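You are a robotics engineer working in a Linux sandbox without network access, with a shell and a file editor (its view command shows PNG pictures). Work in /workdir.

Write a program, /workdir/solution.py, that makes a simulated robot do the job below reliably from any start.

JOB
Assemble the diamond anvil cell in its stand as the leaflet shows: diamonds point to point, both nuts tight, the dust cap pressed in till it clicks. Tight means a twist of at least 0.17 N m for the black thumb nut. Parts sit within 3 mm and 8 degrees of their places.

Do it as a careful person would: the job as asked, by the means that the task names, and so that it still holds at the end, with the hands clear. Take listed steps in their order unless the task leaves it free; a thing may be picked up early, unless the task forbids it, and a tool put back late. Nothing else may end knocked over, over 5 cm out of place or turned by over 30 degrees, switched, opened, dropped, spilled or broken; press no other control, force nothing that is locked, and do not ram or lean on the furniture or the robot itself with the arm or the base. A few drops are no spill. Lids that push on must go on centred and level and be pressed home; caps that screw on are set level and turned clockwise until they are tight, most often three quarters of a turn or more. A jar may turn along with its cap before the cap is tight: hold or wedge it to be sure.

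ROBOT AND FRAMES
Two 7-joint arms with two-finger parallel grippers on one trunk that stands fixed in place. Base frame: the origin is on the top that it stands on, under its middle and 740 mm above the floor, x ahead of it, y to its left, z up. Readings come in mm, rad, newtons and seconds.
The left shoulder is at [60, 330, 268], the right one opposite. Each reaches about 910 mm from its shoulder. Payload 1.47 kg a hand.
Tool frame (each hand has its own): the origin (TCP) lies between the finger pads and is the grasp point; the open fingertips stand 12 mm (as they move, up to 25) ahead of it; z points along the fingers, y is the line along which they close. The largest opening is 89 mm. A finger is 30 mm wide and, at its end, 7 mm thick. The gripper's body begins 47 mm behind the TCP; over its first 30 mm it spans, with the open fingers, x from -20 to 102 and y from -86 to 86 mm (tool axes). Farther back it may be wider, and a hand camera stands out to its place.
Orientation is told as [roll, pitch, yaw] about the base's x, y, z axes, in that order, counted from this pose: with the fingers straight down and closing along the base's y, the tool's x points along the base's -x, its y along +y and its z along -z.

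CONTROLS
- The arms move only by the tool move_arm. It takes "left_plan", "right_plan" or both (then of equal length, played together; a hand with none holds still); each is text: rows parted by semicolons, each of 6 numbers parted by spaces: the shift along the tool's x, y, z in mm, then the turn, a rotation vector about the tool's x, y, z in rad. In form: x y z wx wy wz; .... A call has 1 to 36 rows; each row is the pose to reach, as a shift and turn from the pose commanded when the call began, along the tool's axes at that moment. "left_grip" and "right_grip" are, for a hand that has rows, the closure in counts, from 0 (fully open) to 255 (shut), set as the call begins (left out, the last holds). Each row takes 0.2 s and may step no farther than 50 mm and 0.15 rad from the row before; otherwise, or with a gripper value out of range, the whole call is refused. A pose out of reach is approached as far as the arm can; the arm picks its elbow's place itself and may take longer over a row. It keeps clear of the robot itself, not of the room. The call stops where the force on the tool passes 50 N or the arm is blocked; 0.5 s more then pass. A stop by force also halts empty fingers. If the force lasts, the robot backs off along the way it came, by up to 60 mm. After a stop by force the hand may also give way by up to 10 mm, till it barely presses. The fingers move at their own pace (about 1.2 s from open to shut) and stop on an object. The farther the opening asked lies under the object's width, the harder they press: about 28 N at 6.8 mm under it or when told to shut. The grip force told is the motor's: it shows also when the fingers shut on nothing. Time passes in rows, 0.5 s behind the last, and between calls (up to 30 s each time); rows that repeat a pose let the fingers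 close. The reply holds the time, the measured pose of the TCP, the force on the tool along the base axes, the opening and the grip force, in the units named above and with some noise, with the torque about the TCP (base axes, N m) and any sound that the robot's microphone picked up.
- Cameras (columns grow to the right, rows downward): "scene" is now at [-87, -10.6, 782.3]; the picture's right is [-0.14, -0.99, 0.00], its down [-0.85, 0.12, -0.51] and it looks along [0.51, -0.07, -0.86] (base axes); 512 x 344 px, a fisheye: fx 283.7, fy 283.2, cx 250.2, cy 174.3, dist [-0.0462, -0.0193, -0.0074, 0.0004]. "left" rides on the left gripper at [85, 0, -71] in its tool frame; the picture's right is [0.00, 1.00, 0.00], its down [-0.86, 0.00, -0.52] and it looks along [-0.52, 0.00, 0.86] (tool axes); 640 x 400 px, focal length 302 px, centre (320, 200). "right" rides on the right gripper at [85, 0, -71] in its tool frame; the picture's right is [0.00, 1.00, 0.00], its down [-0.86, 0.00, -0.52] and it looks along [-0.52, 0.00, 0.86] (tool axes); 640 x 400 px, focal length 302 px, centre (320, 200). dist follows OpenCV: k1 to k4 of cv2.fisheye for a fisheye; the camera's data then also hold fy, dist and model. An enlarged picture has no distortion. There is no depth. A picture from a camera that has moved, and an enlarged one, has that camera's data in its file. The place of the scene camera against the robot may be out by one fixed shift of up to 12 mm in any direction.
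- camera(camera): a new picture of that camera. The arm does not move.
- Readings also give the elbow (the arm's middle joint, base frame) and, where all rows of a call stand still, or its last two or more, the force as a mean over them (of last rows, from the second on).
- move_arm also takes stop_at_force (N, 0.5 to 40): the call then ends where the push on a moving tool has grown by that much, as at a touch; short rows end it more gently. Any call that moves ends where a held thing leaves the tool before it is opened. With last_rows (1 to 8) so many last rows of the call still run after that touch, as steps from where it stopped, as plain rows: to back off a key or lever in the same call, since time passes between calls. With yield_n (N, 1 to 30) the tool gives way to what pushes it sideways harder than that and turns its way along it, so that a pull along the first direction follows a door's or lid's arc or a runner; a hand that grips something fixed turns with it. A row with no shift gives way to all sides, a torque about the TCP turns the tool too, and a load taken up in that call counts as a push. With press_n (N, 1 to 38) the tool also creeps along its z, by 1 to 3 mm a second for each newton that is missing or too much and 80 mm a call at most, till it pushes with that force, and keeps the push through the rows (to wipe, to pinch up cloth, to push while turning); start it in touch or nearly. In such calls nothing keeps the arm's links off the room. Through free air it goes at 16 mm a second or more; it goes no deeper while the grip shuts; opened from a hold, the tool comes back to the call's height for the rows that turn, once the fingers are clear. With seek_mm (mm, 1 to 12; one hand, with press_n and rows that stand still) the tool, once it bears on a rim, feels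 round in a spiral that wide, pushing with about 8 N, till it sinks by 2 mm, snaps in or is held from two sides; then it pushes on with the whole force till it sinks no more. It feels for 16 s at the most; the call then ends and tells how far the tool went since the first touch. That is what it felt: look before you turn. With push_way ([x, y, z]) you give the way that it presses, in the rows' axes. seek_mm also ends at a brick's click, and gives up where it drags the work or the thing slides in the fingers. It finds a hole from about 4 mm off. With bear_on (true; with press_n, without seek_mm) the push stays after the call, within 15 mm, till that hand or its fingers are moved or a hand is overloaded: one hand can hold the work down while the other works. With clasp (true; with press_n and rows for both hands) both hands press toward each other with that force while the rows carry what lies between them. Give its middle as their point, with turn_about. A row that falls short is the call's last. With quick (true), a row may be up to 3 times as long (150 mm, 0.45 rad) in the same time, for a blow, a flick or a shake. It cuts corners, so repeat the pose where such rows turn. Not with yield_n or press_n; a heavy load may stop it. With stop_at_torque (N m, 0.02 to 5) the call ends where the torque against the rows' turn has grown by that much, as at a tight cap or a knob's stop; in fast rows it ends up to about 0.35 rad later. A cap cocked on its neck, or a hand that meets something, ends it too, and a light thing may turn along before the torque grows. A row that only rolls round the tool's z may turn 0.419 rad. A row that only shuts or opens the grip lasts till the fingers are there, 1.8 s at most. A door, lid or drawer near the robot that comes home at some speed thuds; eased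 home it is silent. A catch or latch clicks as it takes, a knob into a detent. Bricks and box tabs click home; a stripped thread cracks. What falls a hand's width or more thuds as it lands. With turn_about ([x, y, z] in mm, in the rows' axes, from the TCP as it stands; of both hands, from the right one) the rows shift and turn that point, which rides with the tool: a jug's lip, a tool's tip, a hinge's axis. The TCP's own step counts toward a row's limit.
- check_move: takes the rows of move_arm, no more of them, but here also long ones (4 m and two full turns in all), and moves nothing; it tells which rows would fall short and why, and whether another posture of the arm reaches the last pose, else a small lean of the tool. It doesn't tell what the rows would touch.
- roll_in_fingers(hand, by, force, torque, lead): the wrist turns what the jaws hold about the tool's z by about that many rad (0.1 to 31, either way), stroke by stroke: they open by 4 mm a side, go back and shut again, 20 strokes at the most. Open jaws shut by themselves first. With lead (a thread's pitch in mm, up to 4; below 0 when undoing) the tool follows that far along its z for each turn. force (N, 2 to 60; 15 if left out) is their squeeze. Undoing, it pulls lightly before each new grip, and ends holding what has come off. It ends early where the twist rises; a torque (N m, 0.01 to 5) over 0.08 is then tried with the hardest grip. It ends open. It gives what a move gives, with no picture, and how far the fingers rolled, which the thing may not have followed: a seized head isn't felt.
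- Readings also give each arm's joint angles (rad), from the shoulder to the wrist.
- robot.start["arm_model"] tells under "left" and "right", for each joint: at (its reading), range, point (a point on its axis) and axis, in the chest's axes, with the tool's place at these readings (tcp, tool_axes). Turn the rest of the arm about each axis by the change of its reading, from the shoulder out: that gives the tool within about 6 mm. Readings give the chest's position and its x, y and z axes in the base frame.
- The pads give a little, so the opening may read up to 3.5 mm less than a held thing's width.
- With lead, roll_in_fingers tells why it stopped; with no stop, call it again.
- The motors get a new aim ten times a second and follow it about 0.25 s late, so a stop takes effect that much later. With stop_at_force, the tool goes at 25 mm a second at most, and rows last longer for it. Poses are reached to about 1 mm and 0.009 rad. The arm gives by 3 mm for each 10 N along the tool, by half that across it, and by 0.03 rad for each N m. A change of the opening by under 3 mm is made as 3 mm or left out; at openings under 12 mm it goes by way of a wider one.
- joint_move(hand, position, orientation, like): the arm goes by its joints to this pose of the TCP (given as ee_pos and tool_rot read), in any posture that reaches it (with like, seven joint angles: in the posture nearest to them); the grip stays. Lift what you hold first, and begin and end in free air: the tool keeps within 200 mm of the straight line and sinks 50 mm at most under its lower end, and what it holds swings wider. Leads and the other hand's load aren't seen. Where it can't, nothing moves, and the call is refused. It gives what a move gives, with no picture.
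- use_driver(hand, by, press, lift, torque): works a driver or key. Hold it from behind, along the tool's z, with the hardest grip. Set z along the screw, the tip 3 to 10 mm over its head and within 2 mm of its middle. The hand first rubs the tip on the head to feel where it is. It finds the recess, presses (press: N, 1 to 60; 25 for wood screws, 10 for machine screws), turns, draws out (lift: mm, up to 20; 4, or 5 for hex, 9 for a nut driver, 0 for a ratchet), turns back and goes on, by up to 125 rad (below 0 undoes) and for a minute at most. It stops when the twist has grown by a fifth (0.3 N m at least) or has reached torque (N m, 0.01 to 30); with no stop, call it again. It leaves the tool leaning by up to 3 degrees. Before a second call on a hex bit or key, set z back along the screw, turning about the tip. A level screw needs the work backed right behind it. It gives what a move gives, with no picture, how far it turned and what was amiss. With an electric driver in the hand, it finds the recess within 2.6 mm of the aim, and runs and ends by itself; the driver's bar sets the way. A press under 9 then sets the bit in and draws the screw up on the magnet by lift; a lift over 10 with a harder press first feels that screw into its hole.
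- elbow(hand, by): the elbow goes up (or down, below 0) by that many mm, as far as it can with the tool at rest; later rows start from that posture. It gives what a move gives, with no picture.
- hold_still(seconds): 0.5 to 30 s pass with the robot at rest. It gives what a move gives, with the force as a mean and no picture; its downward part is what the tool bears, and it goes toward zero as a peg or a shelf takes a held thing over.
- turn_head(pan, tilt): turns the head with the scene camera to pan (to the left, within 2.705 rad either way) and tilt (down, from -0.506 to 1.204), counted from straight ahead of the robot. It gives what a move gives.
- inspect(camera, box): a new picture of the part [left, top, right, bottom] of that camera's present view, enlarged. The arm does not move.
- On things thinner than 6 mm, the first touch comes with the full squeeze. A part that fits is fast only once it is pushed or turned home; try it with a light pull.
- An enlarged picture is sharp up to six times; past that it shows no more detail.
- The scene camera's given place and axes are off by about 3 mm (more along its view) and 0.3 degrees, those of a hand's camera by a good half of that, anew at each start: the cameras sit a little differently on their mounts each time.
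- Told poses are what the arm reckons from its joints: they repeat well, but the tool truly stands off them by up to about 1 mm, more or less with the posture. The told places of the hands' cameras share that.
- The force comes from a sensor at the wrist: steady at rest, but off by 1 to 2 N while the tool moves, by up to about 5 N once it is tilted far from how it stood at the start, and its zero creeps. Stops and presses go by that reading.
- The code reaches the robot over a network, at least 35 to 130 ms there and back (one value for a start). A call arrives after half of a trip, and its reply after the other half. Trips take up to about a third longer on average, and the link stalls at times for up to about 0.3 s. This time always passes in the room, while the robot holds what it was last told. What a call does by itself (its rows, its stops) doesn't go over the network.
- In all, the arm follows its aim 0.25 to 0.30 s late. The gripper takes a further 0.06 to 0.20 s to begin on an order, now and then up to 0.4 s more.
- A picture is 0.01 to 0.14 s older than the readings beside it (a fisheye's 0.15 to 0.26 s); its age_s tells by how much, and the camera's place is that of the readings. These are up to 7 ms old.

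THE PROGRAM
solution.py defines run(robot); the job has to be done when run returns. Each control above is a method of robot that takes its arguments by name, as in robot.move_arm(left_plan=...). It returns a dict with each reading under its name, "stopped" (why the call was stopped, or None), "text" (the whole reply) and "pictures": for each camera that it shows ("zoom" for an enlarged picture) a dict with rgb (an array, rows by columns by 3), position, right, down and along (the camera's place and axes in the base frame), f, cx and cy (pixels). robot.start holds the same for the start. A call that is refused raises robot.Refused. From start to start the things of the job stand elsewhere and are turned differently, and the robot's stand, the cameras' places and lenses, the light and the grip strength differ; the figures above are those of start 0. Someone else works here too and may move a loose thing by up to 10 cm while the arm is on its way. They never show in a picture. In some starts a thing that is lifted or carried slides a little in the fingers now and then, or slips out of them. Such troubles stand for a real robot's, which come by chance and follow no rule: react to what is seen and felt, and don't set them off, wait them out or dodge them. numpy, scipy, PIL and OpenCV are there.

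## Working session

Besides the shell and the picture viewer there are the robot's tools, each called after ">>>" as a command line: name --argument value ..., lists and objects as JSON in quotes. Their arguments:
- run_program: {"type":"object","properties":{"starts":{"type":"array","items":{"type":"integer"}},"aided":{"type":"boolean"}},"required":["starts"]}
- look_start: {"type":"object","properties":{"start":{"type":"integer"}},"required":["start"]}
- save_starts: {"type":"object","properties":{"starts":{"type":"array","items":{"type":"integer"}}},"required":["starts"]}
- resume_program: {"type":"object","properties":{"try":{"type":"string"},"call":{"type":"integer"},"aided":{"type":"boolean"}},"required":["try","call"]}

Start 0 reads:
t: 0.0
left_ee_pos: [390.0, 42.5, 285.5]
left_tool_rot: [-0.002, -0.001, 0.001]
left_force: [0.0, 0.0, 0.0]
left_ft_torque: [0.0, 0.0, 0.0]
left_gripper_width: 88.7
left_grasp_force: 0.1
left_joint angles: [0.644, -0.138, 0.068, 2.026, 0.01, 1.251, -2.431]
left_elbow: [66.9, 320.0, 564.9]
right_ee_pos: [462.7, -443.6, 265.0]
right_tool_rot: [0.0, 0.0, 0.0]
right_force: [0.0, 0.0, 0.0]
right_ft_torque: [0.0, 0.0, 0.0]
right_gripper_width: 88.7
right_grasp_force: 0.1
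right_joint angles: [-1.162, -0.288, 0.801, 2.136, 0.22, 1.216, 2.683]
right_elbow: [75.9, -271.0, 558.9]
chest position: [0.1, -0.1, 267.8]
chest axes: [[1.0, 0.0002, 0.0], [-0.0002, 1.0, 0.0], [0.0, 0.0, 1.0]]
head pan, tilt: [-0.143, 1.033]
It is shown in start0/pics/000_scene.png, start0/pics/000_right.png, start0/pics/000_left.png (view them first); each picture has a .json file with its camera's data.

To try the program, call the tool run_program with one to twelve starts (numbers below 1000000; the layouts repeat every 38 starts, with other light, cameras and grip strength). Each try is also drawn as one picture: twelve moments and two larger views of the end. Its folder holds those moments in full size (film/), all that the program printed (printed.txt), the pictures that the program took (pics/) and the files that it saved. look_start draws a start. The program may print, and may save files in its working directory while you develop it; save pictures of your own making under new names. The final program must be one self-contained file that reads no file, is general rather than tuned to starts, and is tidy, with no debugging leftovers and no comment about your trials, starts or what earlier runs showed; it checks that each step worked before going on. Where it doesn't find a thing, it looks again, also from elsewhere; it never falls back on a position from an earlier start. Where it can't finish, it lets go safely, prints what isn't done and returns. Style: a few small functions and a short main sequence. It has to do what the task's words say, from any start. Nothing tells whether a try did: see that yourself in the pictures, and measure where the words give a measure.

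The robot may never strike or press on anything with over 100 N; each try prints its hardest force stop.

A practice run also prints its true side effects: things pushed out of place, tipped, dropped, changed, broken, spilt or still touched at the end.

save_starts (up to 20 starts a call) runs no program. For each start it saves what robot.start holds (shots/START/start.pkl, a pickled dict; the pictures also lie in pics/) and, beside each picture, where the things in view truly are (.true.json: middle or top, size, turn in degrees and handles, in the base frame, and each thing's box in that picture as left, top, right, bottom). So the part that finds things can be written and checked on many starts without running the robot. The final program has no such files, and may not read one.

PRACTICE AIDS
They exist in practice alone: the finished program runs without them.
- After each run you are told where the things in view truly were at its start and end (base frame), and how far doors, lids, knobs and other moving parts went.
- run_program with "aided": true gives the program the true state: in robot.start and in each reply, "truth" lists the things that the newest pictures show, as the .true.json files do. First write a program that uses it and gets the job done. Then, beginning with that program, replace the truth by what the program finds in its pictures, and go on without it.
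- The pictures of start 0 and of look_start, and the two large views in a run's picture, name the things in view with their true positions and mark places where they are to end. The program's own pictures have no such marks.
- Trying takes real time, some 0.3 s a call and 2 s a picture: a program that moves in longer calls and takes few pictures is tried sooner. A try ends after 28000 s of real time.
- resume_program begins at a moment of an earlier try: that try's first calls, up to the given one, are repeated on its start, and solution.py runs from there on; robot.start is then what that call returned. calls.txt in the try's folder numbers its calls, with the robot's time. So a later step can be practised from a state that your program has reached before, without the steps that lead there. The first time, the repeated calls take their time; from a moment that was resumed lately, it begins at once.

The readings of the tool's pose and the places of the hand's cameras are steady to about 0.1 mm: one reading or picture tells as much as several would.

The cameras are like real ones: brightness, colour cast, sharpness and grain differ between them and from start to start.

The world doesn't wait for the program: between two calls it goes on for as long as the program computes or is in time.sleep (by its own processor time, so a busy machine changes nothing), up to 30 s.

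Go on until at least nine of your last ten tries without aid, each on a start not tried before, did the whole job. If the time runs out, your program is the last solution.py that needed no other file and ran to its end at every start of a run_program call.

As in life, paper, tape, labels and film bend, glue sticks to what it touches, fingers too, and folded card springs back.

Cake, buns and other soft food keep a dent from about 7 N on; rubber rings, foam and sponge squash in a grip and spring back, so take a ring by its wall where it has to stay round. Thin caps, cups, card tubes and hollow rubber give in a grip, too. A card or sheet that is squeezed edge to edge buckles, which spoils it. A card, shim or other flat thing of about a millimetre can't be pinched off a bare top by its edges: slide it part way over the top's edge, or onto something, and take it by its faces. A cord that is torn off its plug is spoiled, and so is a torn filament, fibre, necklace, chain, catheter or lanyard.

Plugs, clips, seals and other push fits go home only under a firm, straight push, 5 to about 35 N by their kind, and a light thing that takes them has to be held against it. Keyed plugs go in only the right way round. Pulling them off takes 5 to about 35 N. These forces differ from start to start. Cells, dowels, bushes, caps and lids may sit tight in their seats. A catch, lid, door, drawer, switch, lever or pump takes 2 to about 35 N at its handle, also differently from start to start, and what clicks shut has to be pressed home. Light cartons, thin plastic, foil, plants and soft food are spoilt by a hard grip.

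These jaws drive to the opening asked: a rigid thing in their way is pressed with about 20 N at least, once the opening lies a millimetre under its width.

```bash
cd /workdir; ls -laR . | head -50; cat start0/pics/*.json; nproc; free -g; python3 -c "import numpy, scipy, cv2, PIL; print(numpy.__version__, scipy.__version__, cv2.__version__, PIL.__version__)"; python3 --version
```

```text
.:
total 16
drwxr-xr-x  4 agent agent 4096 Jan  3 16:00 .
drwxr-xr-x 22 root  root  4096 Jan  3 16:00 ..
drwxr-xr-x  2 agent agent 4096 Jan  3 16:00 pics
drwxr-xr-x  3 agent agent 4096 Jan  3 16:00 start0

./pics:
total 8
drwxr-xr-x 2 agent agent 4096 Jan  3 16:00 .
drwxr-xr-x 4 agent agent 4096 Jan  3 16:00 ..

./start0:
total 12
drwxr-xr-x 3 agent agent 4096 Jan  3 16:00 .
drwxr-xr-x 4 agent agent 4096 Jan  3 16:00 ..
drwxr-xr-x 2 agent agent 4096 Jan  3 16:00 pics

./start0/pics:
total 1060
drwxr-xr-x 2 agent agent   4096 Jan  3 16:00 .
drwxr-xr-x 3 agent agent   4096 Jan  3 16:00 ..
-rw-r--r-- 1 agent agent    188 Jan  1  1970 000_left.json
-rw-r--r-- 1 agent agent 414686 Jan  1  1970 000_left.png
-rw-r--r-- 1 agent agent    193 Jan  1  1970 000_right.json
-rw-r--r-- 1 agent agent 359811 Jan  1  1970 000_right.png
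-rw-r--r-- 1 agent agent    273 Jan  1  1970 000_scene.json
-rw-r--r-- 1 agent agent 283929 Jan  1  1970 000_scene.png
{"position": [305.8, 43.5, 356.2], "right": [-0.0042, 1.0, -0.0013], "down": [0.856, 0.0043, 0.517], "along": [0.517, 0.0011, -0.856], "f": 301.7, "cx": 320.0, "cy": 200.0, "age_s": 0.111}{"position": [378.0, -443.8, 335.1], "right": [-0.0019, 1.0, 0.0004], "down": [0.8564, 0.0014, 0.5163], "along": [0.5163, 0.0013, -0.8564], "f": 301.7, "cx": 320.0, "cy": 200.0, "age_s": 0.119}{"position": [-87.0, -10.6, 782.3], "right": [-0.143, -0.9897, 0.0], "down": [-0.8498, 0.1228, -0.5126], "along": [0.5074, -0.0733, -0.8586], "f": 283.7, "cx": 250.2, "cy": 174.3, "fy": 283.2, "dist": [-0.0462, -0.0193, -0.0074, 0.0004], "model": "fisheye", "age_s": 0.182}2
               total        used        free      shared  buff/cache   available
Mem:               3           0           3           0           0           3
Swap:              0           0           0
2.3.5 1.16.1 4.12.0 12.3.0
Python 3.13.15
```

View /workdir/start0/pics/000_scene.png

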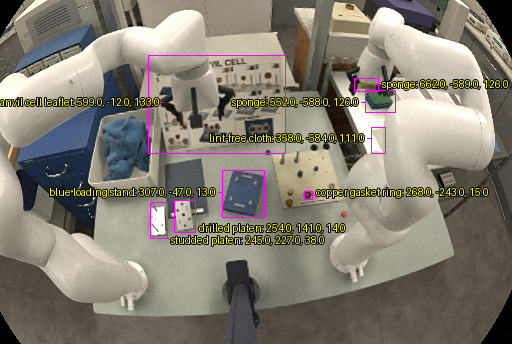

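View /workdir/start0/pics/000_left.png

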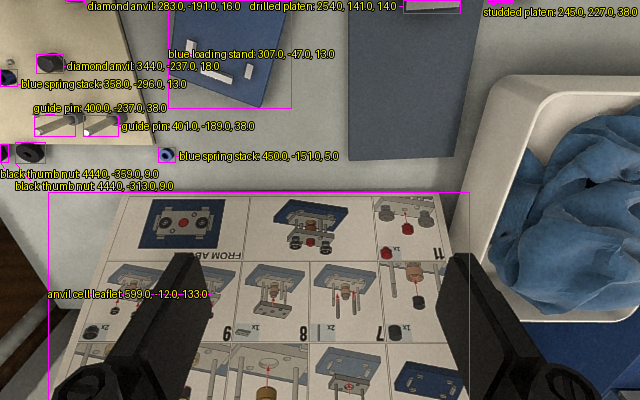

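View /workdir/start0/pics/000_right.png

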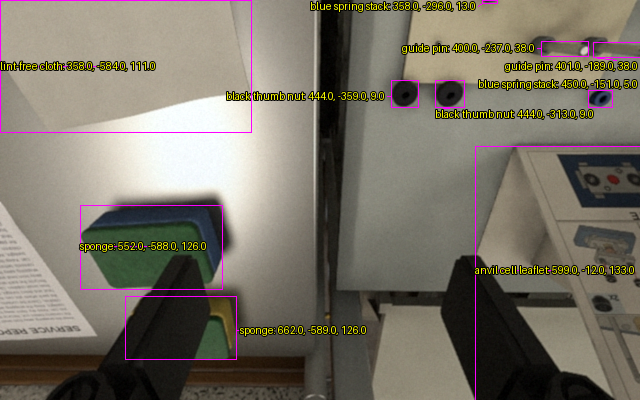

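>>> save_starts --starts '[0,1,2,3,4,5,6,7,8,9,10,11,12,13,14,15,16,17,18,19]'

```text
shots/0: start.pkl, pics/000_scene.true.json, pics/000_right.true.json, pics/000_left.true.json
shots/1: start.pkl, pics/000_scene.true.json, pics/000_right.true.json, pics/000_left.true.json
shots/2: start.pkl, pics/000_scene.true.json, pics/000_right.true.json, pics/000_left.true.json
shots/3: start.pkl, pics/000_scene.true.json, pics/000_right.true.json, pics/000_left.true.json
shots/4: start.pkl, pics/000_scene.true.json, pics/000_right.true.json, pics/000_left.true.json
shots/5: start.pkl, pics/000_scene.true.json, pics/000_right.true.json, pics/000_left.true.json
shots/6: start.pkl, pics/000_scene.true.json, pics/000_right.true.json, pics/000_left.true.json
shots/7: start.pkl, pics/000_scene.true.json, pics/000_right.true.json, pics/000_left.true.json
shots/8: start.pkl, pics/000_scene.true.json, pics/000_right.true.json, pics/000_left.true.json
shots/9: start.pkl, pics/000_scene.true.json, pics/000_right.true.json, pics/000_left.true.json
shots/10: start.pkl, pics/000_scene.true.json, pics/000_right.true.json, pics/000_left.true.json
shots/11: start.pkl, pics/000_scene.true.json, pics/000_right.true.json, pics/000_left.true.json
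shots/12: start.pkl, pics/000_scene.true.json, pics/000_right.true.json, pics/000_left.true.json
shots/13: start.pkl, pics/000_scene.true.json, pics/000_right.true.json, pics/000_left.true.json
shots/14: start.pkl, pics/000_scene.true.json, pics/000_right.true.json, pics/000_left.true.json
shots/15: start.pkl, pics/000_scene.true.json, pics/000_right.true.json, pics/000_left.true.json
shots/16: start.pkl, pics/000_scene.true.json, pics/000_right.true.json, pics/000_left.true.json
shots/17: start.pkl, pics/000_scene.true.json, pics/000_right.true.json, pics/000_left.true.json
shots/18: start.pkl, pics/000_scene.true.json, pics/000_right.true.json, pics/000_left.true.json
shots/19: start.pkl, pics/000_scene.true.json, pics/000_right.true.json, pics/000_left.true.json
```

>>> look_start --start 1

```text
t: 0.0
left_ee_pos: [385.5, 67.8, 342.0]
left_tool_rot: [-0.002, 0.0, 0.0]
left_force: [0.0, 0.0, 0.0]
left_ft_torque: [0.0, 0.0, 0.0]
left_gripper_width: 88.8
left_grasp_force: 0.1
left_joint angles: [0.632, -0.206, 0.04, 1.934, 0.009, 1.414, -2.471]
left_elbow: [52.0, 333.1, 566.1]
right_ee_pos: [368.4, -280.4, 303.6]
right_tool_rot: [0.0, 0.0, 0.0]
right_force: [0.0, 0.0, 0.0]
right_ft_torque: [0.0, 0.0, 0.0]
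right_gripper_width: 88.8
right_grasp_force: 0.1
right_joint angles: [1.058, -0.764, -0.635, 2.321, -0.424, 1.487, -2.534]
right_elbow: [2.0, -494.9, 509.0]
chest position: [0.1, 0.1, 267.9]
chest axes: [[1.0, -0.0002, 0.0], [0.0002, 1.0, 0.0], [0.0, 0.0, 1.0]]
head pan, tilt: [-0.089, 1.075]
pictures: runs/002_start1/pics/000_scene.png, runs/002_start1/pics/000_right.png, runs/002_start1/pics/000_left.png
```

```bash
cd /workdir; ls -R shots/0 runs; for f in shots/0/pics/*.true.json; do echo $f; cat $f; echo; done; python3 -c "
import pickle
s=pickle.load(open('shots/0/start.pkl','rb'))
for k,v in s.items():
    if k=='pictures':
        for c,p in v.items(): print(c,{a:(b.shape if a=='rgb' else b) for a,b in p.items()})
    else: print(k,repr(v))
"
```

```text
runs:
002_start1

runs/002_start1:
pics

runs/002_start1/pics:
000_left.json
000_left.png
000_right.json
000_right.png
000_scene.json
000_scene.png

shots/0:
pics
start.pkl

shots/0/pics:
000_left.json
000_left.png
000_left.true.json
000_right.json
000_right.png
000_right.true.json
000_scene.json
000_scene.png
000_scene.true.json
shots/0/pics/000_left.true.json
{"time_s": 0.0, "things": [{"name": "blue loading stand", "centre": [307.0, -47.0, 13.0], "size": [140.0, 100.0, 25.0], "yaw": -21.0, "tilt": 0, "foot_top_z": [0.0, 25.0], "box": [168, 0, 291, 108]}, {"name": "diamond anvil", "centre": [283.0, -191.0, 16.0], "size": [16.0, 16.0, 16.0], "yaw": 90.0, "tilt": 0, "foot_top_z": [8.0, 24.0], "box": [65, 0, 84, 3]}, {"name": "studded platen", "centre": [245.0, 227.0, 38.0], "size": [90.0, 48.0, 76.0], "yaw": 2.0, "tilt": 0, "foot_top_z": [0.0, 76.0], "box": [487, 0, 513, 2]}, {"name": "drilled platen", "centre": [254.0, 141.0, 14.0], "size": [90.0, 48.0, 12.0], "yaw": -177.0, "tilt": 10, "foot_top_z": [0.0, 28.0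], "box": [403, 0, 460, 13]}, {"name": "diamond anvil", "centre": [344.0, -237.0, 18.0], "size": [16.0, 16.0, 16.0], "yaw": 89.0, "tilt": 180, "foot_top_z": [10.0, 26.0], "box": [36, 54, 63, 73]}, {"name": "copper gasket ring", "centre": [268.0, -243.0, 15.0], "size": [24.0, 24.0, 14.0], "yaw": -58.0, "tilt": 0, "foot_top_z": [8.0, 22.0]}, {"name": "guide pin", "centre": [401.0, -189.0, 38.0], "size": [8.0, 8.0, 60.0], "yaw": 89.0, "tilt": 0, "foot_top_z": [8.0, 68.0], "box": [83, 115, 118, 136]}, {"name": "blue spring stack", "centre": [450.0, -151.0, 5.0], "size": [16.0, 15.0, 9.0], "yaw": -3.0, "tilt": 0, "foot_top_z": [0.0, 9.0], "box": [158, 147, 175, 162]}, {"name": "guide pin", "centre": [400.0, -237.0, 38.0], "size": [8.0, 8.0, 60.0], "yaw": 89.0, "tilt": 0, "foot_top_z": [8.0, 68.0], "box": [34, 115, 75, 136]}, {"name": "blue spring stack", "centre": [358.0, -296.0, 13.0], "size": [16.0, 15.0, 9.0], "yaw": 104.0, "tilt": 0, "foot_top_z": [8.0, 17.0], "box": [0, 69, 17, 86]}, {"name": "black thumb nut", "centre": [444.0, -359.0, 9.0], "size": [25.0, 25.0, 15.0], "yaw": -132.0, "tilt": 11, "foot_top_z": [-2.0, 20.0], "box": [0, 144, 8, 162]}, {"name": "black thumb nut", "centre": [444.0, -313.0, 9.0], "size": [25.0, 25.0, 15.0], "yaw": 9.0, "tilt": 12, "foot_top_z": [-1.0, 19.0], "box": [15, 142, 45, 163]}, {"name": "sponge", "centre": [552.0, -588.0, 126.0], "corners": [[519.0, -546.0, 113.0], [525.0, -635.0, 113.0], [585.0, -631.0, 127.0], [578.0, -541.0, 139.0]], "top_z": 142.0}, {"name": "lint-free cloth", "centre": [358.0, -584.0, 111.0], "corners": [[269.0, -521.0, 113.0], [298.0, -675.0, 111.0], [453.0, -649.0, 111.0], [424.0, -495.0, 112.0]], "top_z": 113.0, "own_corners": [[453.0, -649.0, 111.0], [424.0, -495.0, 112.0], [269.0, -521.0, 113.0], [298.0, -675.0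, 111.0]], "lies_open": 1.0}, {"name": "sponge", "centre": [662.0, -589.0, 126.0], "corners": [[632.0, -544.0, 113.0], [631.0, -634.0, 113.0], [691.0, -635.0, 113.0], [692.0, -545.0, 139.0]], "top_z": 142.0}, {"name": "anvil cell leaflet", "centre": [599.0, -12.0, 133.0], "size": [420.0, 193.0, 265.0], "yaw": -90.0, "tilt": 0, "foot_top_z": [0.0, 265.0], "box": [48, 192, 469, 400]}]}
shots/0/pics/000_right.true.json
{"time_s": 0.0, "things": [{"name": "blue loading stand", "centre": [307.0, -47.0, 13.0], "size": [140.0, 100.0, 25.0], "yaw": -21.0, "tilt": 0, "foot_top_z": [0.0, 25.0]}, {"name": "diamond anvil", "centre": [283.0, -191.0, 16.0], "size": [16.0, 16.0, 16.0], "yaw": 90.0, "tilt": 0, "foot_top_z": [8.0, 24.0]}, {"name": "studded platen", "centre": [245.0, 227.0, 38.0], "size": [90.0, 48.0, 76.0], "yaw": 2.0, "tilt": 0, "foot_top_z": [0.0, 76.0]}, {"name": "drilled platen", "centre": [254.0, 141.0, 14.0], "size": [90.0, 48.0, 12.0], "yaw": -177.0, "tilt": 10, "foot_top_z": [0.0, 28.0]}, {"name": "diamond anvil", "centre": [344.0, -237.0, 18.0], "size": [16.0, 16.0, 16.0], "yaw": 89.0, "tilt": 180, "foot_top_z": [10.0, 26.0]}, {"name": "copper gasket ring", "centre": [268.0, -243.0, 15.0], "size": [24.0, 24.0, 14.0], "yaw": -58.0, "tilt": 0, "foot_top_z": [8.0, 22.0]}, {"name": "guide pin", "centre": [401.0, -189.0, 38.0], "size": [8.0, 8.0, 60.0], "yaw": 89.0, "tilt": 0, "foot_top_z": [8.0, 68.0], "box": [593, 42, 640, 57]}, {"name": "blue spring stack", "centre": [450.0, -151.0, 5.0], "size": [16.0, 15.0, 9.0], "yaw": -3.0, "tilt": 0, "foot_top_z": [0.0, 9.0], "box": [588, 90, 612, 107]}, {"name": "guide pin", "centre": [400.0, -237.0, 38.0], "size": [8.0, 8.0, 60.0], "yaw": 89.0, "tilt": 0, "foot_top_z": [8.0, 68.0], "box": [541, 41, 588, 56]}, {"name": "blue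 spring stack", "centre": [358.0, -296.0, 13.0], "size": [16.0, 15.0, 9.0], "yaw": 104.0, "tilt": 0, "foot_top_z": [8.0, 17.0], "box": [482, 0, 497, 3]}, {"name": "black thumb nut", "centre": [444.0, -359.0, 9.0], "size": [25.0, 25.0, 15.0], "yaw": -132.0, "tilt": 11, "foot_top_z": [-2.0, 20.0], "box": [391, 80, 418, 107]}, {"name": "black thumb nut", "centre": [444.0, -313.0, 9.0], "size": [25.0, 25.0, 15.0], "yaw": 9.0, "tilt": 12, "foot_top_z": [-1.0, 19.0], "box": [435, 80, 464, 107]}, {"name": "sponge", "centre": [552.0, -588.0, 126.0], "corners": [[519.0, -546.0, 113.0], [525.0, -635.0, 113.0], [585.0, -631.0, 127.0], [578.0, -541.0, 139.0]], "top_z": 142.0, "box": [80, 205, 222, 289]}, {"name": "lint-free cloth", "centre": [358.0, -584.0, 111.0], "corners": [[269.0, -521.0, 113.0], [298.0, -675.0, 111.0], [453.0, -649.0, 111.0], [424.0, -495.0, 112.0]], "top_z": 113.0, "own_corners": [[453.0, -649.0, 111.0], [424.0, -495.0, 112.0], [269.0, -521.0, 113.0], [298.0, -675.0, 111.0]], "lies_open": 1.0, "box": [0, 0, 251, 132]}, {"name": "sponge", "centre": [662.0, -589.0, 126.0], "corners": [[632.0, -544.0, 113.0], [631.0, -634.0, 113.0], [691.0, -635.0, 113.0], [692.0, -545.0, 139.0]], "top_z": 142.0, "box": [125, 296, 236, 359]}, {"name": "anvil cell leaflet", "centre": [599.0, -12.0, 133.0], "size": [420.0, 193.0, 265.0], "yaw": -90.0, "tilt": 0, "foot_top_z": [0.0, 265.0], "box": [475, 146, 640, 400]}]}
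shots/0/pics/000_scene.true.json
{"time_s": 0.0, "things": [{"name": "blue loading stand", "centre": [307.0, -47.0, 13.0], "size": [140.0, 100.0, 25.0], "yaw": -21.0, "tilt": 0, "foot_top_z": [0.0, 25.0], "box": [222, 170, 264, 217]}, {"name": "diamond anvil", "centre": [283.0, -191.0, 16.0], "size": [16.0, 16.0, 16.0], "yaw": 90.0, "tilt": 0, "foot_top_z": [8.0, 24.0]}, {"name": "studded platen", "centre": [245.0, 227.0, 38.0], "size": [90.0, 48.0, 76.0], "yaw": 2.0, "tilt": 0, "foot_top_z": [0.0, 76.0], "box": [150, 202, 167, 238]}, {"name": "drilled platen", "centre": [254.0, 141.0, 14.0], "size": [90.0, 48.0, 12.0], "yaw": -177.0, "tilt": 10, "foot_top_z": [0.0, 28.0], "box": [174, 200, 195, 232]}, {"name": "diamond anvil", "centre": [344.0, -237.0, 18.0], "size": [16.0, 16.0, 16.0], "yaw": 89.0, "tilt": 180, "foot_top_z": [10.0, 26.0]}, {"name": "copper gasket ring", "centre": [268.0, -243.0, 15.0], "size": [24.0, 24.0, 14.0], "yaw": -58.0, "tilt": 0, "foot_top_z": [8.0, 22.0], "box": [304, 191, 312, 199]}, {"name": "guide pin", "centre": [401.0, -189.0, 38.0], "size": [8.0, 8.0, 60.0], "yaw": 89.0, "tilt": 0, "foot_top_z": [8.0, 68.0]}, {"name": "blue spring stack", "centre": [450.0, -151.0, 5.0], "size": [16.0, 15.0, 9.0], "yaw": -3.0, "tilt": 0, "foot_top_z": [0.0, 9.0]}, {"name": "guide pin", "centre": [400.0, -237.0, 38.0], "size": [8.0, 8.0, 60.0], "yaw": 89.0, "tilt": 0, "foot_top_z": [8.0, 68.0]}, {"name": "blue spring stack", "centre": [358.0, -296.0, 13.0], "size": [16.0, 15.0, 9.0], "yaw": 104.0, "tilt": 0, "foot_top_z": [8.0, 17.0]}, {"name": "black thumb nut", "centre": [444.0, -359.0, 9.0], "size": [25.0, 25.0, 15.0], "yaw": -132.0, "tilt": 11, "foot_top_z": [-2.0, 20.0]}, {"name": "black thumb nut", "centre": [444.0, -313.0, 9.0], "size": [25.0, 25.0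, 15.0], "yaw": 9.0, "tilt": 12, "foot_top_z": [-1.0, 19.0]}, {"name": "sponge", "centre": [552.0, -588.0, 126.0], "corners": [[519.0, -546.0, 113.0], [525.0, -635.0, 113.0], [585.0, -631.0, 127.0], [578.0, -541.0, 139.0]], "top_z": 142.0, "box": [365, 90, 395, 112]}, {"name": "lint-free cloth", "centre": [358.0, -584.0, 111.0], "corners": [[269.0, -521.0, 113.0], [298.0, -675.0, 111.0], [453.0, -649.0, 111.0], [424.0, -495.0, 112.0]], "top_z": 113.0, "own_corners": [[453.0, -649.0, 111.0], [424.0, -495.0, 112.0], [269.0, -521.0, 113.0], [298.0, -675.0, 111.0]], "lies_open": 1.0, "box": [371, 127, 385, 153]}, {"name": "sponge", "centre": [662.0, -589.0, 126.0], "corners": [[632.0, -544.0, 113.0], [631.0, -634.0, 113.0], [691.0, -635.0, 113.0], [692.0, -545.0, 139.0]], "top_z": 142.0, "box": [354, 78, 378, 91]}, {"name": "anvil cell leaflet", "centre": [599.0, -12.0, 133.0], "size": [420.0, 193.0, 265.0], "yaw": -90.0, "tilt": 0, "foot_top_z": [0.0, 265.0], "box": [148, 55, 285, 153]}]}
stopped None
text 't: 0.0\nleft_ee_pos: [390.0, 42.5, 285.5]\nleft_tool_rot: [-0.002, -0.001, 0.001]\nleft_force: [0.0, 0.0, 0.0]\nleft_ft_torque: [0.0, 0.0, 0.0]\nleft_gripper_width: 88.7\nleft_grasp_force: 0.1\nleft_joint angles: [0.644, -0.138, 0.068, 2.026, 0.01, 1.251, -2.431]\nleft_elbow: [66.9, 320.0, 564.9]\nright_ee_pos: [462.7, -443.6, 265.0]\nright_tool_rot: [0.0, 0.0, 0.0]\nright_force: [0.0, 0.0, 0.0]\nright_ft_torque: [0.0, 0.0, 0.0]\nright_gripper_width: 88.7\nright_grasp_force: 0.1\nright_joint angles: [-1.162, -0.288, 0.801, 2.136, 0.22, 1.216, 2.683]\nright_elbow: [75.9, -271.0, 558.9]\nchest position: [0.1, -0.1, 267.8]\nchest axes: [[1.0, 0.0002, 0.0], [-0.0002, 1.0, 0.0], [0.0, 0.0, 1.0]]\nhead pan, tilt: [-0.143, 1.033]'
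t 0.0
left_ee_pos [390.0, 42.5, 285.5]
left_tool_rot [-0.002, -0.001, 0.001]
left_force [0.0, 0.0, 0.0]
left_ft_torque [0.0, 0.0, 0.0]
left_gripper_width 88.7
left_grasp_force 0.1
left_joint angles [0.644, -0.138, 0.068, 2.026, 0.01, 1.251, -2.431]
left_elbow [66.9, 320.0, 564.9]
right_ee_pos [462.7, -443.6, 265.0]
right_tool_rot [0.0, 0.0, 0.0]
right_force [0.0, 0.0, 0.0]
right_ft_torque [0.0, 0.0, 0.0]
right_gripper_width 88.7
right_grasp_force 0.1
right_joint angles [-1.162, -0.288, 0.801, 2.136, 0.22, 1.216, 2.683]
right_elbow [75.9, -271.0, 558.9]
chest position [0.1, -0.1, 267.8]
chest axes [[1.0, 0.0002, 0.0], [-0.0002, 1.0, 0.0], [0.0, 0.0, 1.0]]
head pan, tilt [-0.143, 1.033]
scene {'position': array([-87. , -10.6, 782.3]), 'right': array([-0.143 , -0.9897,  0.    ]), 'down': array([-0.8498,  0.1228, -0.5126]), 'along': array([ 0.5074, -0.0733, -0.8586]), 'f': 283.7, 'cx': 250.2, 'cy': 174.3, 'fy': 283.2, 'dist': array([-0.0462, -0.0193, -0.0074,  0.0004]), 'model': 'fisheye', 'age_s': 0.182, 'rgb': (344, 512, 3)}
right {'position': array([ 378. , -443.8,  335.1]), 'right': array([-1.9e-03,  1.0e+00,  4.0e-04]), 'down': array([0.8564, 0.0014, 0.5163]), 'along': array([ 0.5163,  0.0013, -0.8564]), 'f': 301.7, 'cx': 320.0, 'cy': 200.0, 'age_s': 0.119, 'rgb': (400, 640, 3)}
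left {'position': array([305.8,  43.5, 356.2]), 'right': array([-0.0042,  1.    , -0.0013]), 'down': array([0.856 , 0.0043, 0.517 ]), 'along': array([ 0.517 ,  0.0011, -0.856 ]), 'f': 301.7, 'cx': 320.0, 'cy': 200.0, 'age_s': 0.111, 'rgb': (400, 640, 3)}
arm_model {'left': {'at': [0.64455, -0.1384, 0.06754, 2.0265, 0.01065, 1.25123, -2.43107], 'range': [[-3.05433, 3.05433], [-2.02458, 2.05949], [-3.05433, 3.05433], [-0.05236, 3.15905], [-3.05433, 3.05433], [-1.65806, 3.10669], [-3.05433, 3.05433]], 'point': [[60.0, 330.0, 0.0], [60.0, 330.0, 0.0], [27.7, 354.3, 290.2], [67.0, 320.3, 297.5], [332.0, 92.3, 264.1], [332.0, 92.3, 264.1], [389.8, 42.6, 167.2]], 'axis': [[0.0, 0.0, -1.0], [0.6008, 0.7994, 0.0], [0.1102, -0.0828, -0.9905], [0.6529, 0.7574, 0.0093], [-0.7214, 0.6181, 0.3123], [0.6504, 0.7596, -0.0007], [-0.0009, 0.0018, 1.0]], 'slides': [False, False, False, False, False, False, False], 'tcp': [390.0, 42.4, 17.4], 'tool_axes': [[-1.0, -0.0024, -0.0009], [-0.0024, 1.0, -0.0018], [0.0009, -0.0018, -1.0]]}, 'right': {'at': [-1.16274, -0.2878, 0.80111, 2.13593, 0.21921, 1.21649, 2.68187], 'range': [[-3.05433, 3.05433], [-2.02458, 2.05949], [-3.05433, 3.05433], [-0.05236, 3.15905], [-3.05433, 3.05433], [-1.65806, 3.10669], [-3.05433, 3.05433]], 'point': [[60.0, -330.0, 0.0], [60.0, -330.0, 0.0], [27.0, -253.7, 281.0], [75.5, -270.9, 291.4], [394.4, -410.0, 243.6], [394.4, -410.0, 243.6], [462.5, -443.7, 146.6]], 'axis': [[0.0, 0.0, 1.0], [0.9179, 0.3968, 0.0], [-0.1126, 0.2605, 0.9589], [0.3656, 0.9082, -0.2038], [0.8406, -0.4162, -0.3467], [0.4438, 0.8961, 0.0002], [0.0004, 0.0, -1.0]], 'slides': [False, False, False, False, False, False, False], 'tcp': [462.6, -443.7, -3.2], 'tool_axes': [[-1.0, 0.0001, -0.0004], [0.0001, 1.0, 0.0], [0.0004, 0.0, -1.0]]}}
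```

View /workdir/runs/002_start1/pics/000_scene.png

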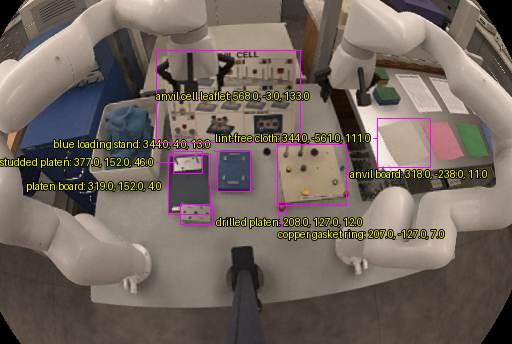

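```bash
cd /workdir; cat > solution.py <<'EOF'
import numpy as np, cv2, json
from scipy.spatial.transform import Rotation as Rot
R0=np.diag([-1.,1.,-1.])
def save(name,p):
    cv2.imwrite(name+'.png',p['rgb'][:,:,::-1])
def run(robot):
    s=robot.start
    print(json.dumps(s.get('truth'),indent=0)[:6000])
    r=robot.joint_move(hand='left',position=[330,400,330],orientation=[0,0,0])
    print(r['text'])
    r=robot.joint_move(hand='right',position=[330,-450,330],orientation=[0,0,0])
    print(r['text'])
    r=robot.camera(camera='scene')
    for box in ([148,55,290,153],[148,55,222,110],[215,55,289,110],[148,100,222,155],[215,100,289,155],[140,150,220,245],[210,160,280,225],[265,135,365,225]):
        r=robot.inspect(camera='scene',box=box)
        p=r['pictures']['zoom']
        print({a:(b.shape if a=='rgb' else b) for a,b in p.items()})
        print(r['text'])
EOF
```

```text
(no output)
```

>>> run_program --starts '[0]' --aided true

```text
start 0: the program ran to its end; ended at 4 s after 11 calls; force stops 0; side effects: none; picture: runs/003_start0/film.png
truly, at the start (base frame, mm): blue loading stand middle [307.0, -47.0, 13.0], turned -21.0 degrees; diamond anvil middle [283.0, -191.0, 16.0], turned 90.0 degrees; studded platen middle [245.0, 227.0, 38.0], turned 2.0 degrees; drilled platen middle [254.0, 141.0, 14.0], turned -177.0 degrees; diamond anvil middle [344.0, -237.0, 18.0], turned 89.0 degrees; copper gasket ring middle [268.0, -243.0, 15.0], turned -58.0 degrees; guide pin middle [401.0, -189.0, 38.0], turned 89.0 degrees; blue spring stack middle [450.0, -151.0, 5.0], turned -3.0 degrees; guide pin middle [400.0, -237.0, 38.0], turned 89.0 degrees; blue spring stack middle [358.0, -296.0, 13.0], turned 104.0 degrees; black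 thumb nut middle [444.0, -359.0, 9.0], turned -132.0 degrees; black thumb nut middle [444.0, -313.0, 9.0], turned 9.0 degrees; sponge middle [552.0, -588.0, 126.0]; lint-free cloth middle [358.0, -584.0, 111.0], its own corners [[453.0, -649.0, 111.0], [424.0, -495.0, 112.0], [269.0, -521.0, 113.0], [298.0, -675.0, 111.0]], 100% lying open; sponge middle [662.0, -589.0, 126.0]; anvil cell leaflet middle [599.0, -12.0, 133.0], turned -90.0 degrees
truly, at the end (base frame, mm): blue loading stand middle [307.0, -47.0, 13.0], turned -21.0 degrees; brass rocker middle [250.0, -181.0, 14.0], turned 168.0 degrees; diamond anvil middle [283.0, -191.0, 16.0], turned 90.0 degrees; studded platen middle [245.0, 227.0, 38.0], turned 2.0 degrees; drilled platen middle [254.0, 141.0, 14.0], turned -177.0 degrees; diamond anvil middle [344.0, -237.0, 18.0], turned 89.0 degrees; copper gasket ring middle [268.0, -243.0, 15.0], turned -58.0 degrees; guide pin middle [401.0, -189.0, 38.0], turned 89.0 degrees; blue spring stack middle [450.0, -151.0, 5.0], turned -3.0 degrees; guide pin middle [400.0, -237.0, 38.0], turned 89.0 degrees; blue spring stack middle [358.0, -296.0, 13.0], turned 104.0 degrees; black thumb nut middle [444.0, -359.0, 9.0], turned -132.0 degrees; black thumb nut middle [444.0, -313.0, 9.0], turned 9.0 degrees; lint-free cloth middle [358.0, -584.0, 111.0], its own corners [[453.0, -649.0, 111.0], [424.0, -495.0, 112.0], [269.0, -521.0, 113.0], [298.0, -675.0, 111.0]], 100% lying open; sponge middle [552.0, -588.0, 126.0]; blue lab t-shirt middle [530.0, 350.0, 48.0], its own corners (two of the hem, then the upper outer ends) [[523.0, 444.0, 8.0], [549.0, 340.0, 6.0], [402.0, 432.0, 16.0], [591.0, 419.0, 5.0]], the middle of its top edge [497.0, 240.0, 8.0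], 12% lying open
est axes: [[1.0, -0.0001, 0.0], [0.0001, 1.0, 0.0], [0.0, 0.0, 1.0]]
head pan, tilt: [-0.143, 1.033]
{'position': array([-87. , -10.5, 782.3]), 'right': array([-0.1433, -0.9897,  0.    ]), 'down': array([-0.8498,  0.123 , -0.5126]), 'along': array([ 0.5073, -0.0734, -0.8586]), 'f': 909.9, 'cx': 373.5, 'cy': 508.9, 'age_s': 0.184, 'rgb': (512, 512, 3)}
3.21 times; it has an f, cx and cy of its own
{'position': array([-87. , -10.5, 782.3]), 'right': array([-0.1432, -0.9897,  0.    ]), 'down': array([-0.8498,  0.123 , -0.5126]), 'along': array([ 0.5073, -0.0734, -0.8586]), 'f': 1657.5, 'cx': 680.5, 'cy': 846.9, 'age_s': 0.164, 'rgb': (512, 512, 3)}
5.84 times; it has an f, cx and cy of its own
{'position': array([-87. , -10.5, 782.3]), 'right': array([-0.1432, -0.9897,  0.    ]), 'down': array([-0.8498,  0.123 , -0.5126]), 'along': array([ 0.5073, -0.0734, -0.8586]), 'f': 1813.5, 'cx': 243.3, 'cy': 879.8, 'age_s': 0.163, 'rgb': (512, 512, 3)}
6.39 times; it has an f, cx and cy of its own
{'position': array([-87. , -10.5, 782.3]), 'right': array([-0.1432, -0.9897,  0.    ]), 'down': array([-0.8498,  0.123 , -0.5126]), 'along': array([ 0.5073, -0.0734, -0.8586]), 'f': 1761.4, 'cx': 687.6, 'cy': 566.8, 'age_s': 0.186, 'rgb': (512, 512, 3)}
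6.21 times; it has an f, cx and cy of its own
{'position': array([-87. , -10.5, 782.3]), 'right': array([-0.1432, -0.9897,  0.    ]), 'down': array([-0.8498,  0.123 , -0.5126]), 'along': array([ 0.5073, -0.0734, -0.8586]), 'f': 1896.1, 'cx': 243.2, 'cy': 578.0, 'age_s': 0.186, 'rgb': (512, 512, 3)}
6.68 times; it has an f, cx and cy of its own
{'position': array([-87. , -10.5, 782.3]), 'right': array([-0.1432, -0.9897,  0.    ]), 'down': array([-0.8498,  0.123 , -0.5126]), 'along': array([ 0.5073, -0.0734, -0.8586]), 'f': 1406.7, 'cx': 629.4, 'cy': 128.5, 'age_s': 0.175, 'rgb': (512, 512, 3)}
4.96 times; it has an f, cx and cy of its own
{'position': array([-87. , -10.5, 782.3]), 'right': array([-0.1432, -0.9897,  0.    ]), 'down': array([-0.8498,  0.123 , -0.5126]), 'along': array([ 0.5073, -0.0734, -0.8586]), 'f': 1910.0, 'cx': 292.0, 'cy': 130.4, 'age_s': 0.188, 'rgb': (512, 512, 3)}
6.73 times; it has an f, cx and cy of its own
{'position': array([-87. , -10.5, 782.3]), 'right': array([-0.1432, -0.9897,  0.    ]), 'down': array([-0.8498,  0.123 , -0.5126]), 'along': array([ 0.5073, -0.0734, -0.8586]), 'f': 1326.0, 'cx': -69.3, 'cy': 226.4, 'age_s': 0.188, 'rgb': (512, 512, 3)}
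4.67 times; it has an f, cx and cy of its own
```

```bash
cd /workdir; ls -R runs/003_start0; cat runs/003_start0/calls.txt; head -c 9000 runs/003_start0/printed.txt | tr -d '\n' | head -c 6000
```

```text
runs/003_start0:
calls.txt
film
film.png
pics
printed.txt
solution.py

runs/003_start0/film:
00_0s.png
01_0s.png
02_0s.png
03_3s.png
04_3s.png
05_3s.png
06_3s.png
07_3s.png
08_3s.png
09_4s.png
10_4s.png
11_4s.png

runs/003_start0/pics:
000_left.json
000_left.png
000_right.json
000_right.png
000_scene.json
000_scene.png
003_scene.json
003_scene.png
004_zoom.json
004_zoom.png
005_zoom.json
005_zoom.png
006_zoom.json
006_zoom.png
007_zoom.json
007_zoom.png
008_zoom.json
008_zoom.png
009_zoom.json
009_zoom.png
010_zoom.json
010_zoom.png
011_zoom.json
011_zoom.png
1 1.8 s joint_move
2 3.1 s joint_move
3 3.2 s camera
4 3.2 s inspect
5 3.3 s inspect
6 3.4 s inspect
7 3.5 s inspect
8 3.6 s inspect
9 3.7 s inspect
10 3.8 s inspect
11 3.9 s inspect
[{"name": "blue loading stand","centre": [307.0,-47.0,13.0],"size": [140.0,100.0,25.0],"yaw": -21.0,"tilt": 0,"foot_top_z": [0.0,25.0]},{"name": "diamond anvil","centre": [283.0,-191.0,16.0],"size": [16.0,16.0,16.0],"yaw": 90.0,"tilt": 0,"foot_top_z": [8.0,24.0]},{"name": "studded platen","centre": [245.0,227.0,38.0],"size": [90.0,48.0,76.0],"yaw": 2.0,"tilt": 0,"foot_top_z": [0.0,76.0]},{"name": "drilled platen","centre": [254.0,141.0,14.0],"size": [90.0,48.0,12.0],"yaw": -177.0,"tilt": 10,"foot_top_z": [0.0,28.0]},{"name": "diamond anvil","centre": [344.0,-237.0,18.0],"size": [16.0,16.0,16.0],"yaw": 89.0,"tilt": 180,"foot_top_z": [10.0,26.0]},{"name": "copper gasket ring","centre": [268.0,-243.0,15.0],"size": [24.0,24.0,14.0],"yaw": -58.0,"tilt": 0,"foot_top_z": [8.0,22.0]},{"name": "guide pin","centre": [401.0,-189.0,38.0],"size":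 [8.0,8.0,60.0],"yaw": 89.0,"tilt": 0,"foot_top_z": [8.0,68.0]},{"name": "blue spring stack","centre": [450.0,-151.0,5.0],"size": [16.0,15.0,9.0],"yaw": -3.0,"tilt": 0,"foot_top_z": [0.0,9.0]},{"name": "guide pin","centre": [400.0,-237.0,38.0],"size": [8.0,8.0,60.0],"yaw": 89.0,"tilt": 0,"foot_top_z": [8.0,68.0]},{"name": "blue spring stack","centre": [358.0,-296.0,13.0],"size": [16.0,15.0,9.0],"yaw": 104.0,"tilt": 0,"foot_top_z": [8.0,17.0]},{"name": "black thumb nut","centre": [444.0,-359.0,9.0],"size": [25.0,25.0,15.0],"yaw": -132.0,"tilt": 11,"foot_top_z": [-2.0,20.0]},{"name": "black thumb nut","centre": [444.0,-313.0,9.0],"size": [25.0,25.0,15.0],"yaw": 9.0,"tilt": 12,"foot_top_z": [-1.0,19.0]},{"name": "sponge","centre": [552.0,-588.0,126.0],"corners": [[519.0,-546.0,113.0],[525.0,-635.0,113.0],[585.0,-631.0,127.0],[578.0,-541.0,139.0]],"top_z": 142.0},{"name": "lint-free cloth","centre": [358.0,-584.0,111.0],"corners": [[269.0,-521.0,113.0],[298.0,-675.0,111.0],[453.0,-649.0,111.0],[424.0,-495.0,112.0]],"top_z": 113.0,"own_corners": [[453.0,-649.0,111.0],[424.0,-495.0,112.0],[269.0,-521.0,113.0],[298.0,-675.0,111.0]],"lies_open": 1.0},{"name": "sponge","centre": [662.0,-589.0,126.0],"corners": [[632.0,-544.0,113.0],[631.0,-634.0,113.0],[691.0,-635.0,113.0],[692.0,-545.0,139.0]],"top_z": 142.0},{"name": "anvil cell leaflet","centre": [599.0,-12.0,133.0],"size": [420.0,193.0,265.0],"yaw": -90.0,"tilt": 0,"foot_top_z": [0.0,265.0]}]t: 1.8left_ee_pos: [329.6, 400.3, 329.6]left_tool_rot: [-0.005, -0.007, 0.0]left_force: [-0.1, -0.1, 0.4]left_ft_torque: [0.03, -0.02, 0.0]left_gripper_width: 88.7left_grasp_force: 0.0left_joint angles: [0.747, -0.935, -0.602, 2.313, -0.473, 1.651, -2.829]left_elbow: [-74.0, 494.0, 477.0]right_ee_pos: [462.7, -443.5, 264.9]right_tool_rot: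 [0.0, 0.0, 0.0]right_force: [-0.1, 0.1, 0.1]right_ft_torque: [-0.02, -0.01, 0.0]right_gripper_width: 88.7right_grasp_force: 0.1right_joint angles: [-1.162, -0.286, 0.801, 2.136, 0.218, 1.216, 2.683]right_elbow: [75.9, -271.0, 558.9]chest position: [0.1, 0.0, 267.8]chest axes: [[1.0, 0.0001, 0.0], [-0.0001, 1.0, 0.0], [0.0, 0.0, 1.0]]head pan, tilt: [-0.143, 1.033]t: 3.1left_ee_pos: [330.1, 399.8, 330.1]left_tool_rot: [0.002, 0.0, -0.002]left_force: [-0.2, -0.1, 0.2]left_ft_torque: [0.01, -0.03, 0.0]left_gripper_width: 88.7left_grasp_force: 0.0left_joint angles: [0.749, -0.925, -0.6, 2.306, -0.473, 1.656, -2.829]left_elbow: [-72.2, 493.0, 479.0]right_ee_pos: [330.3, -450.2, 330.1]right_tool_rot: [-0.002, 0.001, 0.0]right_force: [0.0, 0.0, 0.2]right_ft_torque: [0.0, -0.01, 0.0]right_gripper_width: 88.7right_grasp_force: 0.1right_joint angles: [-1.127, -0.737, 0.48, 2.288, 0.312, 1.532, 2.37]right_elbow: [11.9, -173.1, 515.7]chest position: [0.1, -0.1, 267.8]chest axes: [[1.0, -0.0001, 0.0], [0.0001, 1.0, 0.0], [0.0, 0.0, 1.0]]head pan, tilt: [-0.143, 1.033]{'position': array([-87. , -10.5, 782.3]), 'right': array([-0.1433, -0.9897,  0.    ]), 'down': array([-0.8498,  0.123 , -0.5126]), 'along': array([ 0.5073, -0.0734, -0.8586]), 'f': 909.9, 'cx': 373.5, 'cy': 508.9, 'age_s': 0.184, 'rgb': (512, 512, 3)}3.21 times; it has an f, cx and cy of its own{'position': array([-87. , -10.5, 782.3]), 'right': array([-0.1432, -0.9897,  0.    ]), 'down': array([-0.8498,  0.123 , -0.5126]), 'along': array([ 0.5073, -0.0734, -0.8586]), 'f': 1657.5, 'cx': 680.5, 'cy': 846.9, 'age_s': 0.164, 'rgb': (512, 512, 3)}5.84 times; it has an f, cx and cy of its own{'position': array([-87. , -10.5, 782.3]), 'right': array([-0.1432, -0.9897,  0.    ]), 'down': array([-0.8498,  0.123 , -0.5126]), 'along':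 array([ 0.5073, -0.0734, -0.8586]), 'f': 1813.5, 'cx': 243.3, 'cy': 879.8, 'age_s': 0.163, 'rgb': (512, 512, 3)}6.39 times; it has an f, cx and cy of its own{'position': array([-87. , -10.5, 782.3]), 'right': array([-0.1432, -0.9897,  0.    ]), 'down': array([-0.8498,  0.123 , -0.5126]), 'along': array([ 0.5073, -0.0734, -0.8586]), 'f': 1761.4, 'cx': 687.6, 'cy': 566.8, 'age_s': 0.186, 'rgb': (512, 512, 3)}6.21 times; it has an f, cx and cy of its own{'position': array([-87. , -10.5, 782.3]), 'right': array([-0.1432, -0.9897,  0.    ]), 'down': array([-0.8498,  0.123 , -0.5126]), 'along': array([ 0.5073, -0.0734, -0.8586]), 'f': 1896.1, 'cx': 243.2, 'cy': 578.0, 'age_s': 0.186, 'rgb': (512, 512, 3)}6.68 times; it has an f, cx and cy of its own{'position': array([-87. , -10.5, 782.3]), 'right': array([-0.1432, -0.9897,  0.    ]), 'down': array([-0.8498,  0.123 , -0.5126]), 'along': array([ 0.5073, -0.0734, -0.8586]), 'f': 1406.7, 'cx': 629.4, 'cy': 128.5, 'age_s': 0.175, 'rgb': (512, 512, 3)}4.96 times; it has an f, cx and cy of its own{'position': array([-87. , -10.5, 782.3]), 'right': array([-0.1432, -0.9897,  0.    ]), 'down': array([-0.8498,  0.123 , -0.5126]), 'along': array([ 0.5073, -0.0734, -0.8586]), 'f': 1910.0, 'cx': 292.0, 'cy': 130.4, 'age_s': 0.188, 'rgb': (512, 512, 3)}6.73 times; it has an f, cx and cy of its own{'position': array([-87. , -10.5, 782.3]), 'right': array([-0.1432, -0.9897,  0.    ]), 'down': array([-0.8498,  0.123 , -0.5126]), 'along': array([ 0.5073, -0.0734, -0.8586]), 'f': 1326.0, 'cx': -
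```

View /workdir/runs/003_start0/film.png

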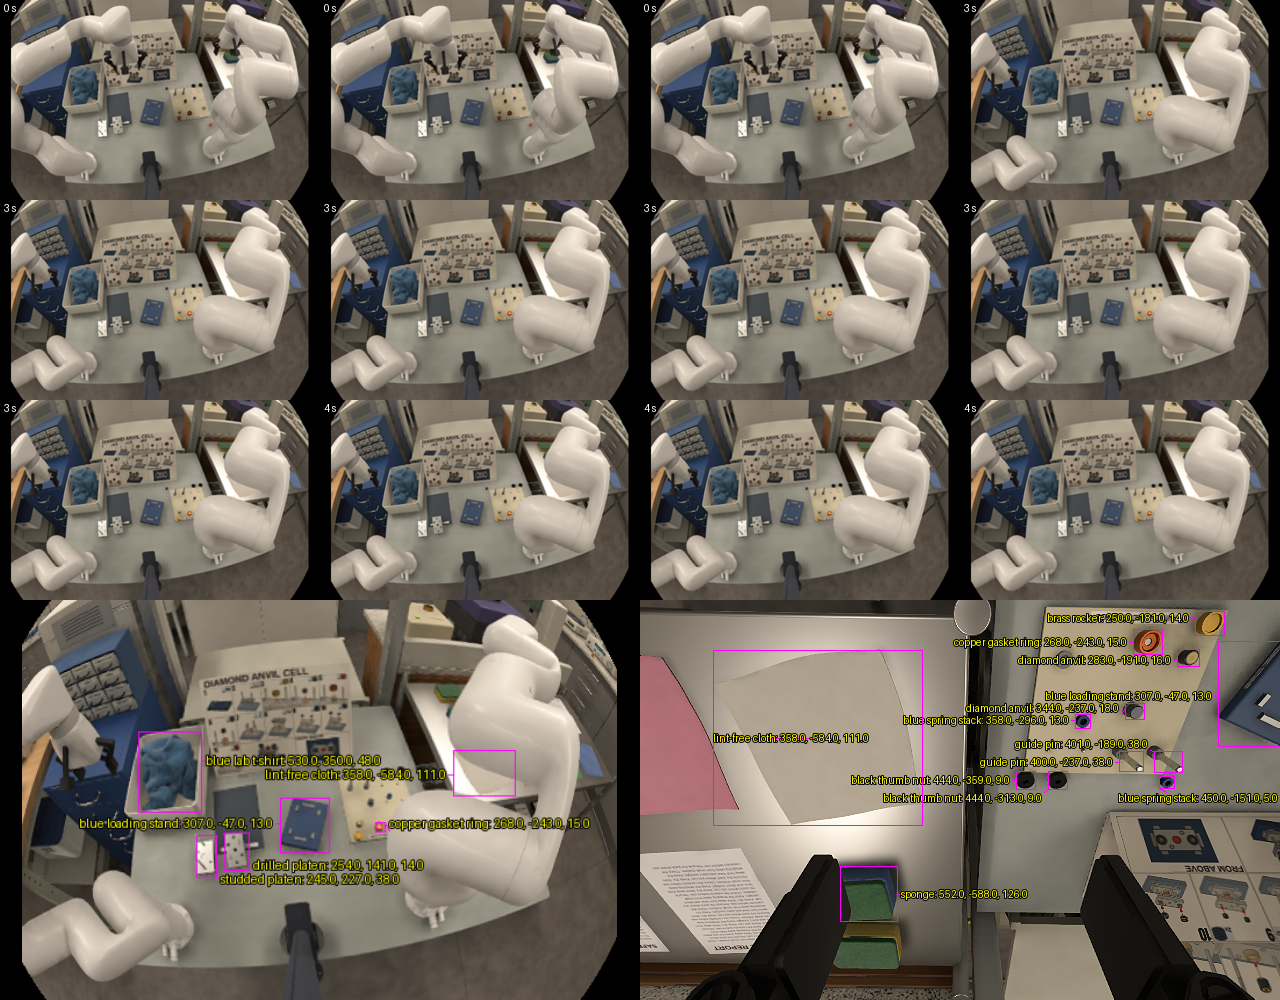

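```bash
cd /workdir; mkdir -p v; cat > mont.py <<'EOF'
import sys, cv2, numpy as np
def mont(files,out,cols=2,scale=1.0):
    ims=[cv2.imread(f) if isinstance(f,str) else f for f in files]
    ims=[cv2.resize(i,None,fx=scale,fy=scale,interpolation=cv2.INTER_AREA if scale<1 else cv2.INTER_CUBIC) for i in ims]
    h=max(i.shape[0] for i in ims); w=max(i.shape[1] for i in ims)
    rows=(len(ims)+cols-1)//cols
    M=np.zeros((rows*h,cols*w,3),np.uint8)
    for k,i in enumerate(ims):
        M[k//cols*h:k//cols*h+i.shape[0],k%cols*w:k%cols*w+i.shape[1]]=i
    cv2.imwrite(out,M)
if __name__=='__main__':
    mont(sys.argv[4:],sys.argv[1],int(sys.argv[2]),float(sys.argv[3]))
EOF
P=runs/003_start0/pics; python3 mont.py v/a.png 2 1.2 $P/005_zoom.png $P/006_zoom.png $P/007_zoom.png $P/008_zoom.png; python3 mont.py v/b.png 3 1 $P/009_zoom.png $P/010_zoom.png $P/011_zoom.png
```

```text
(no output)
```

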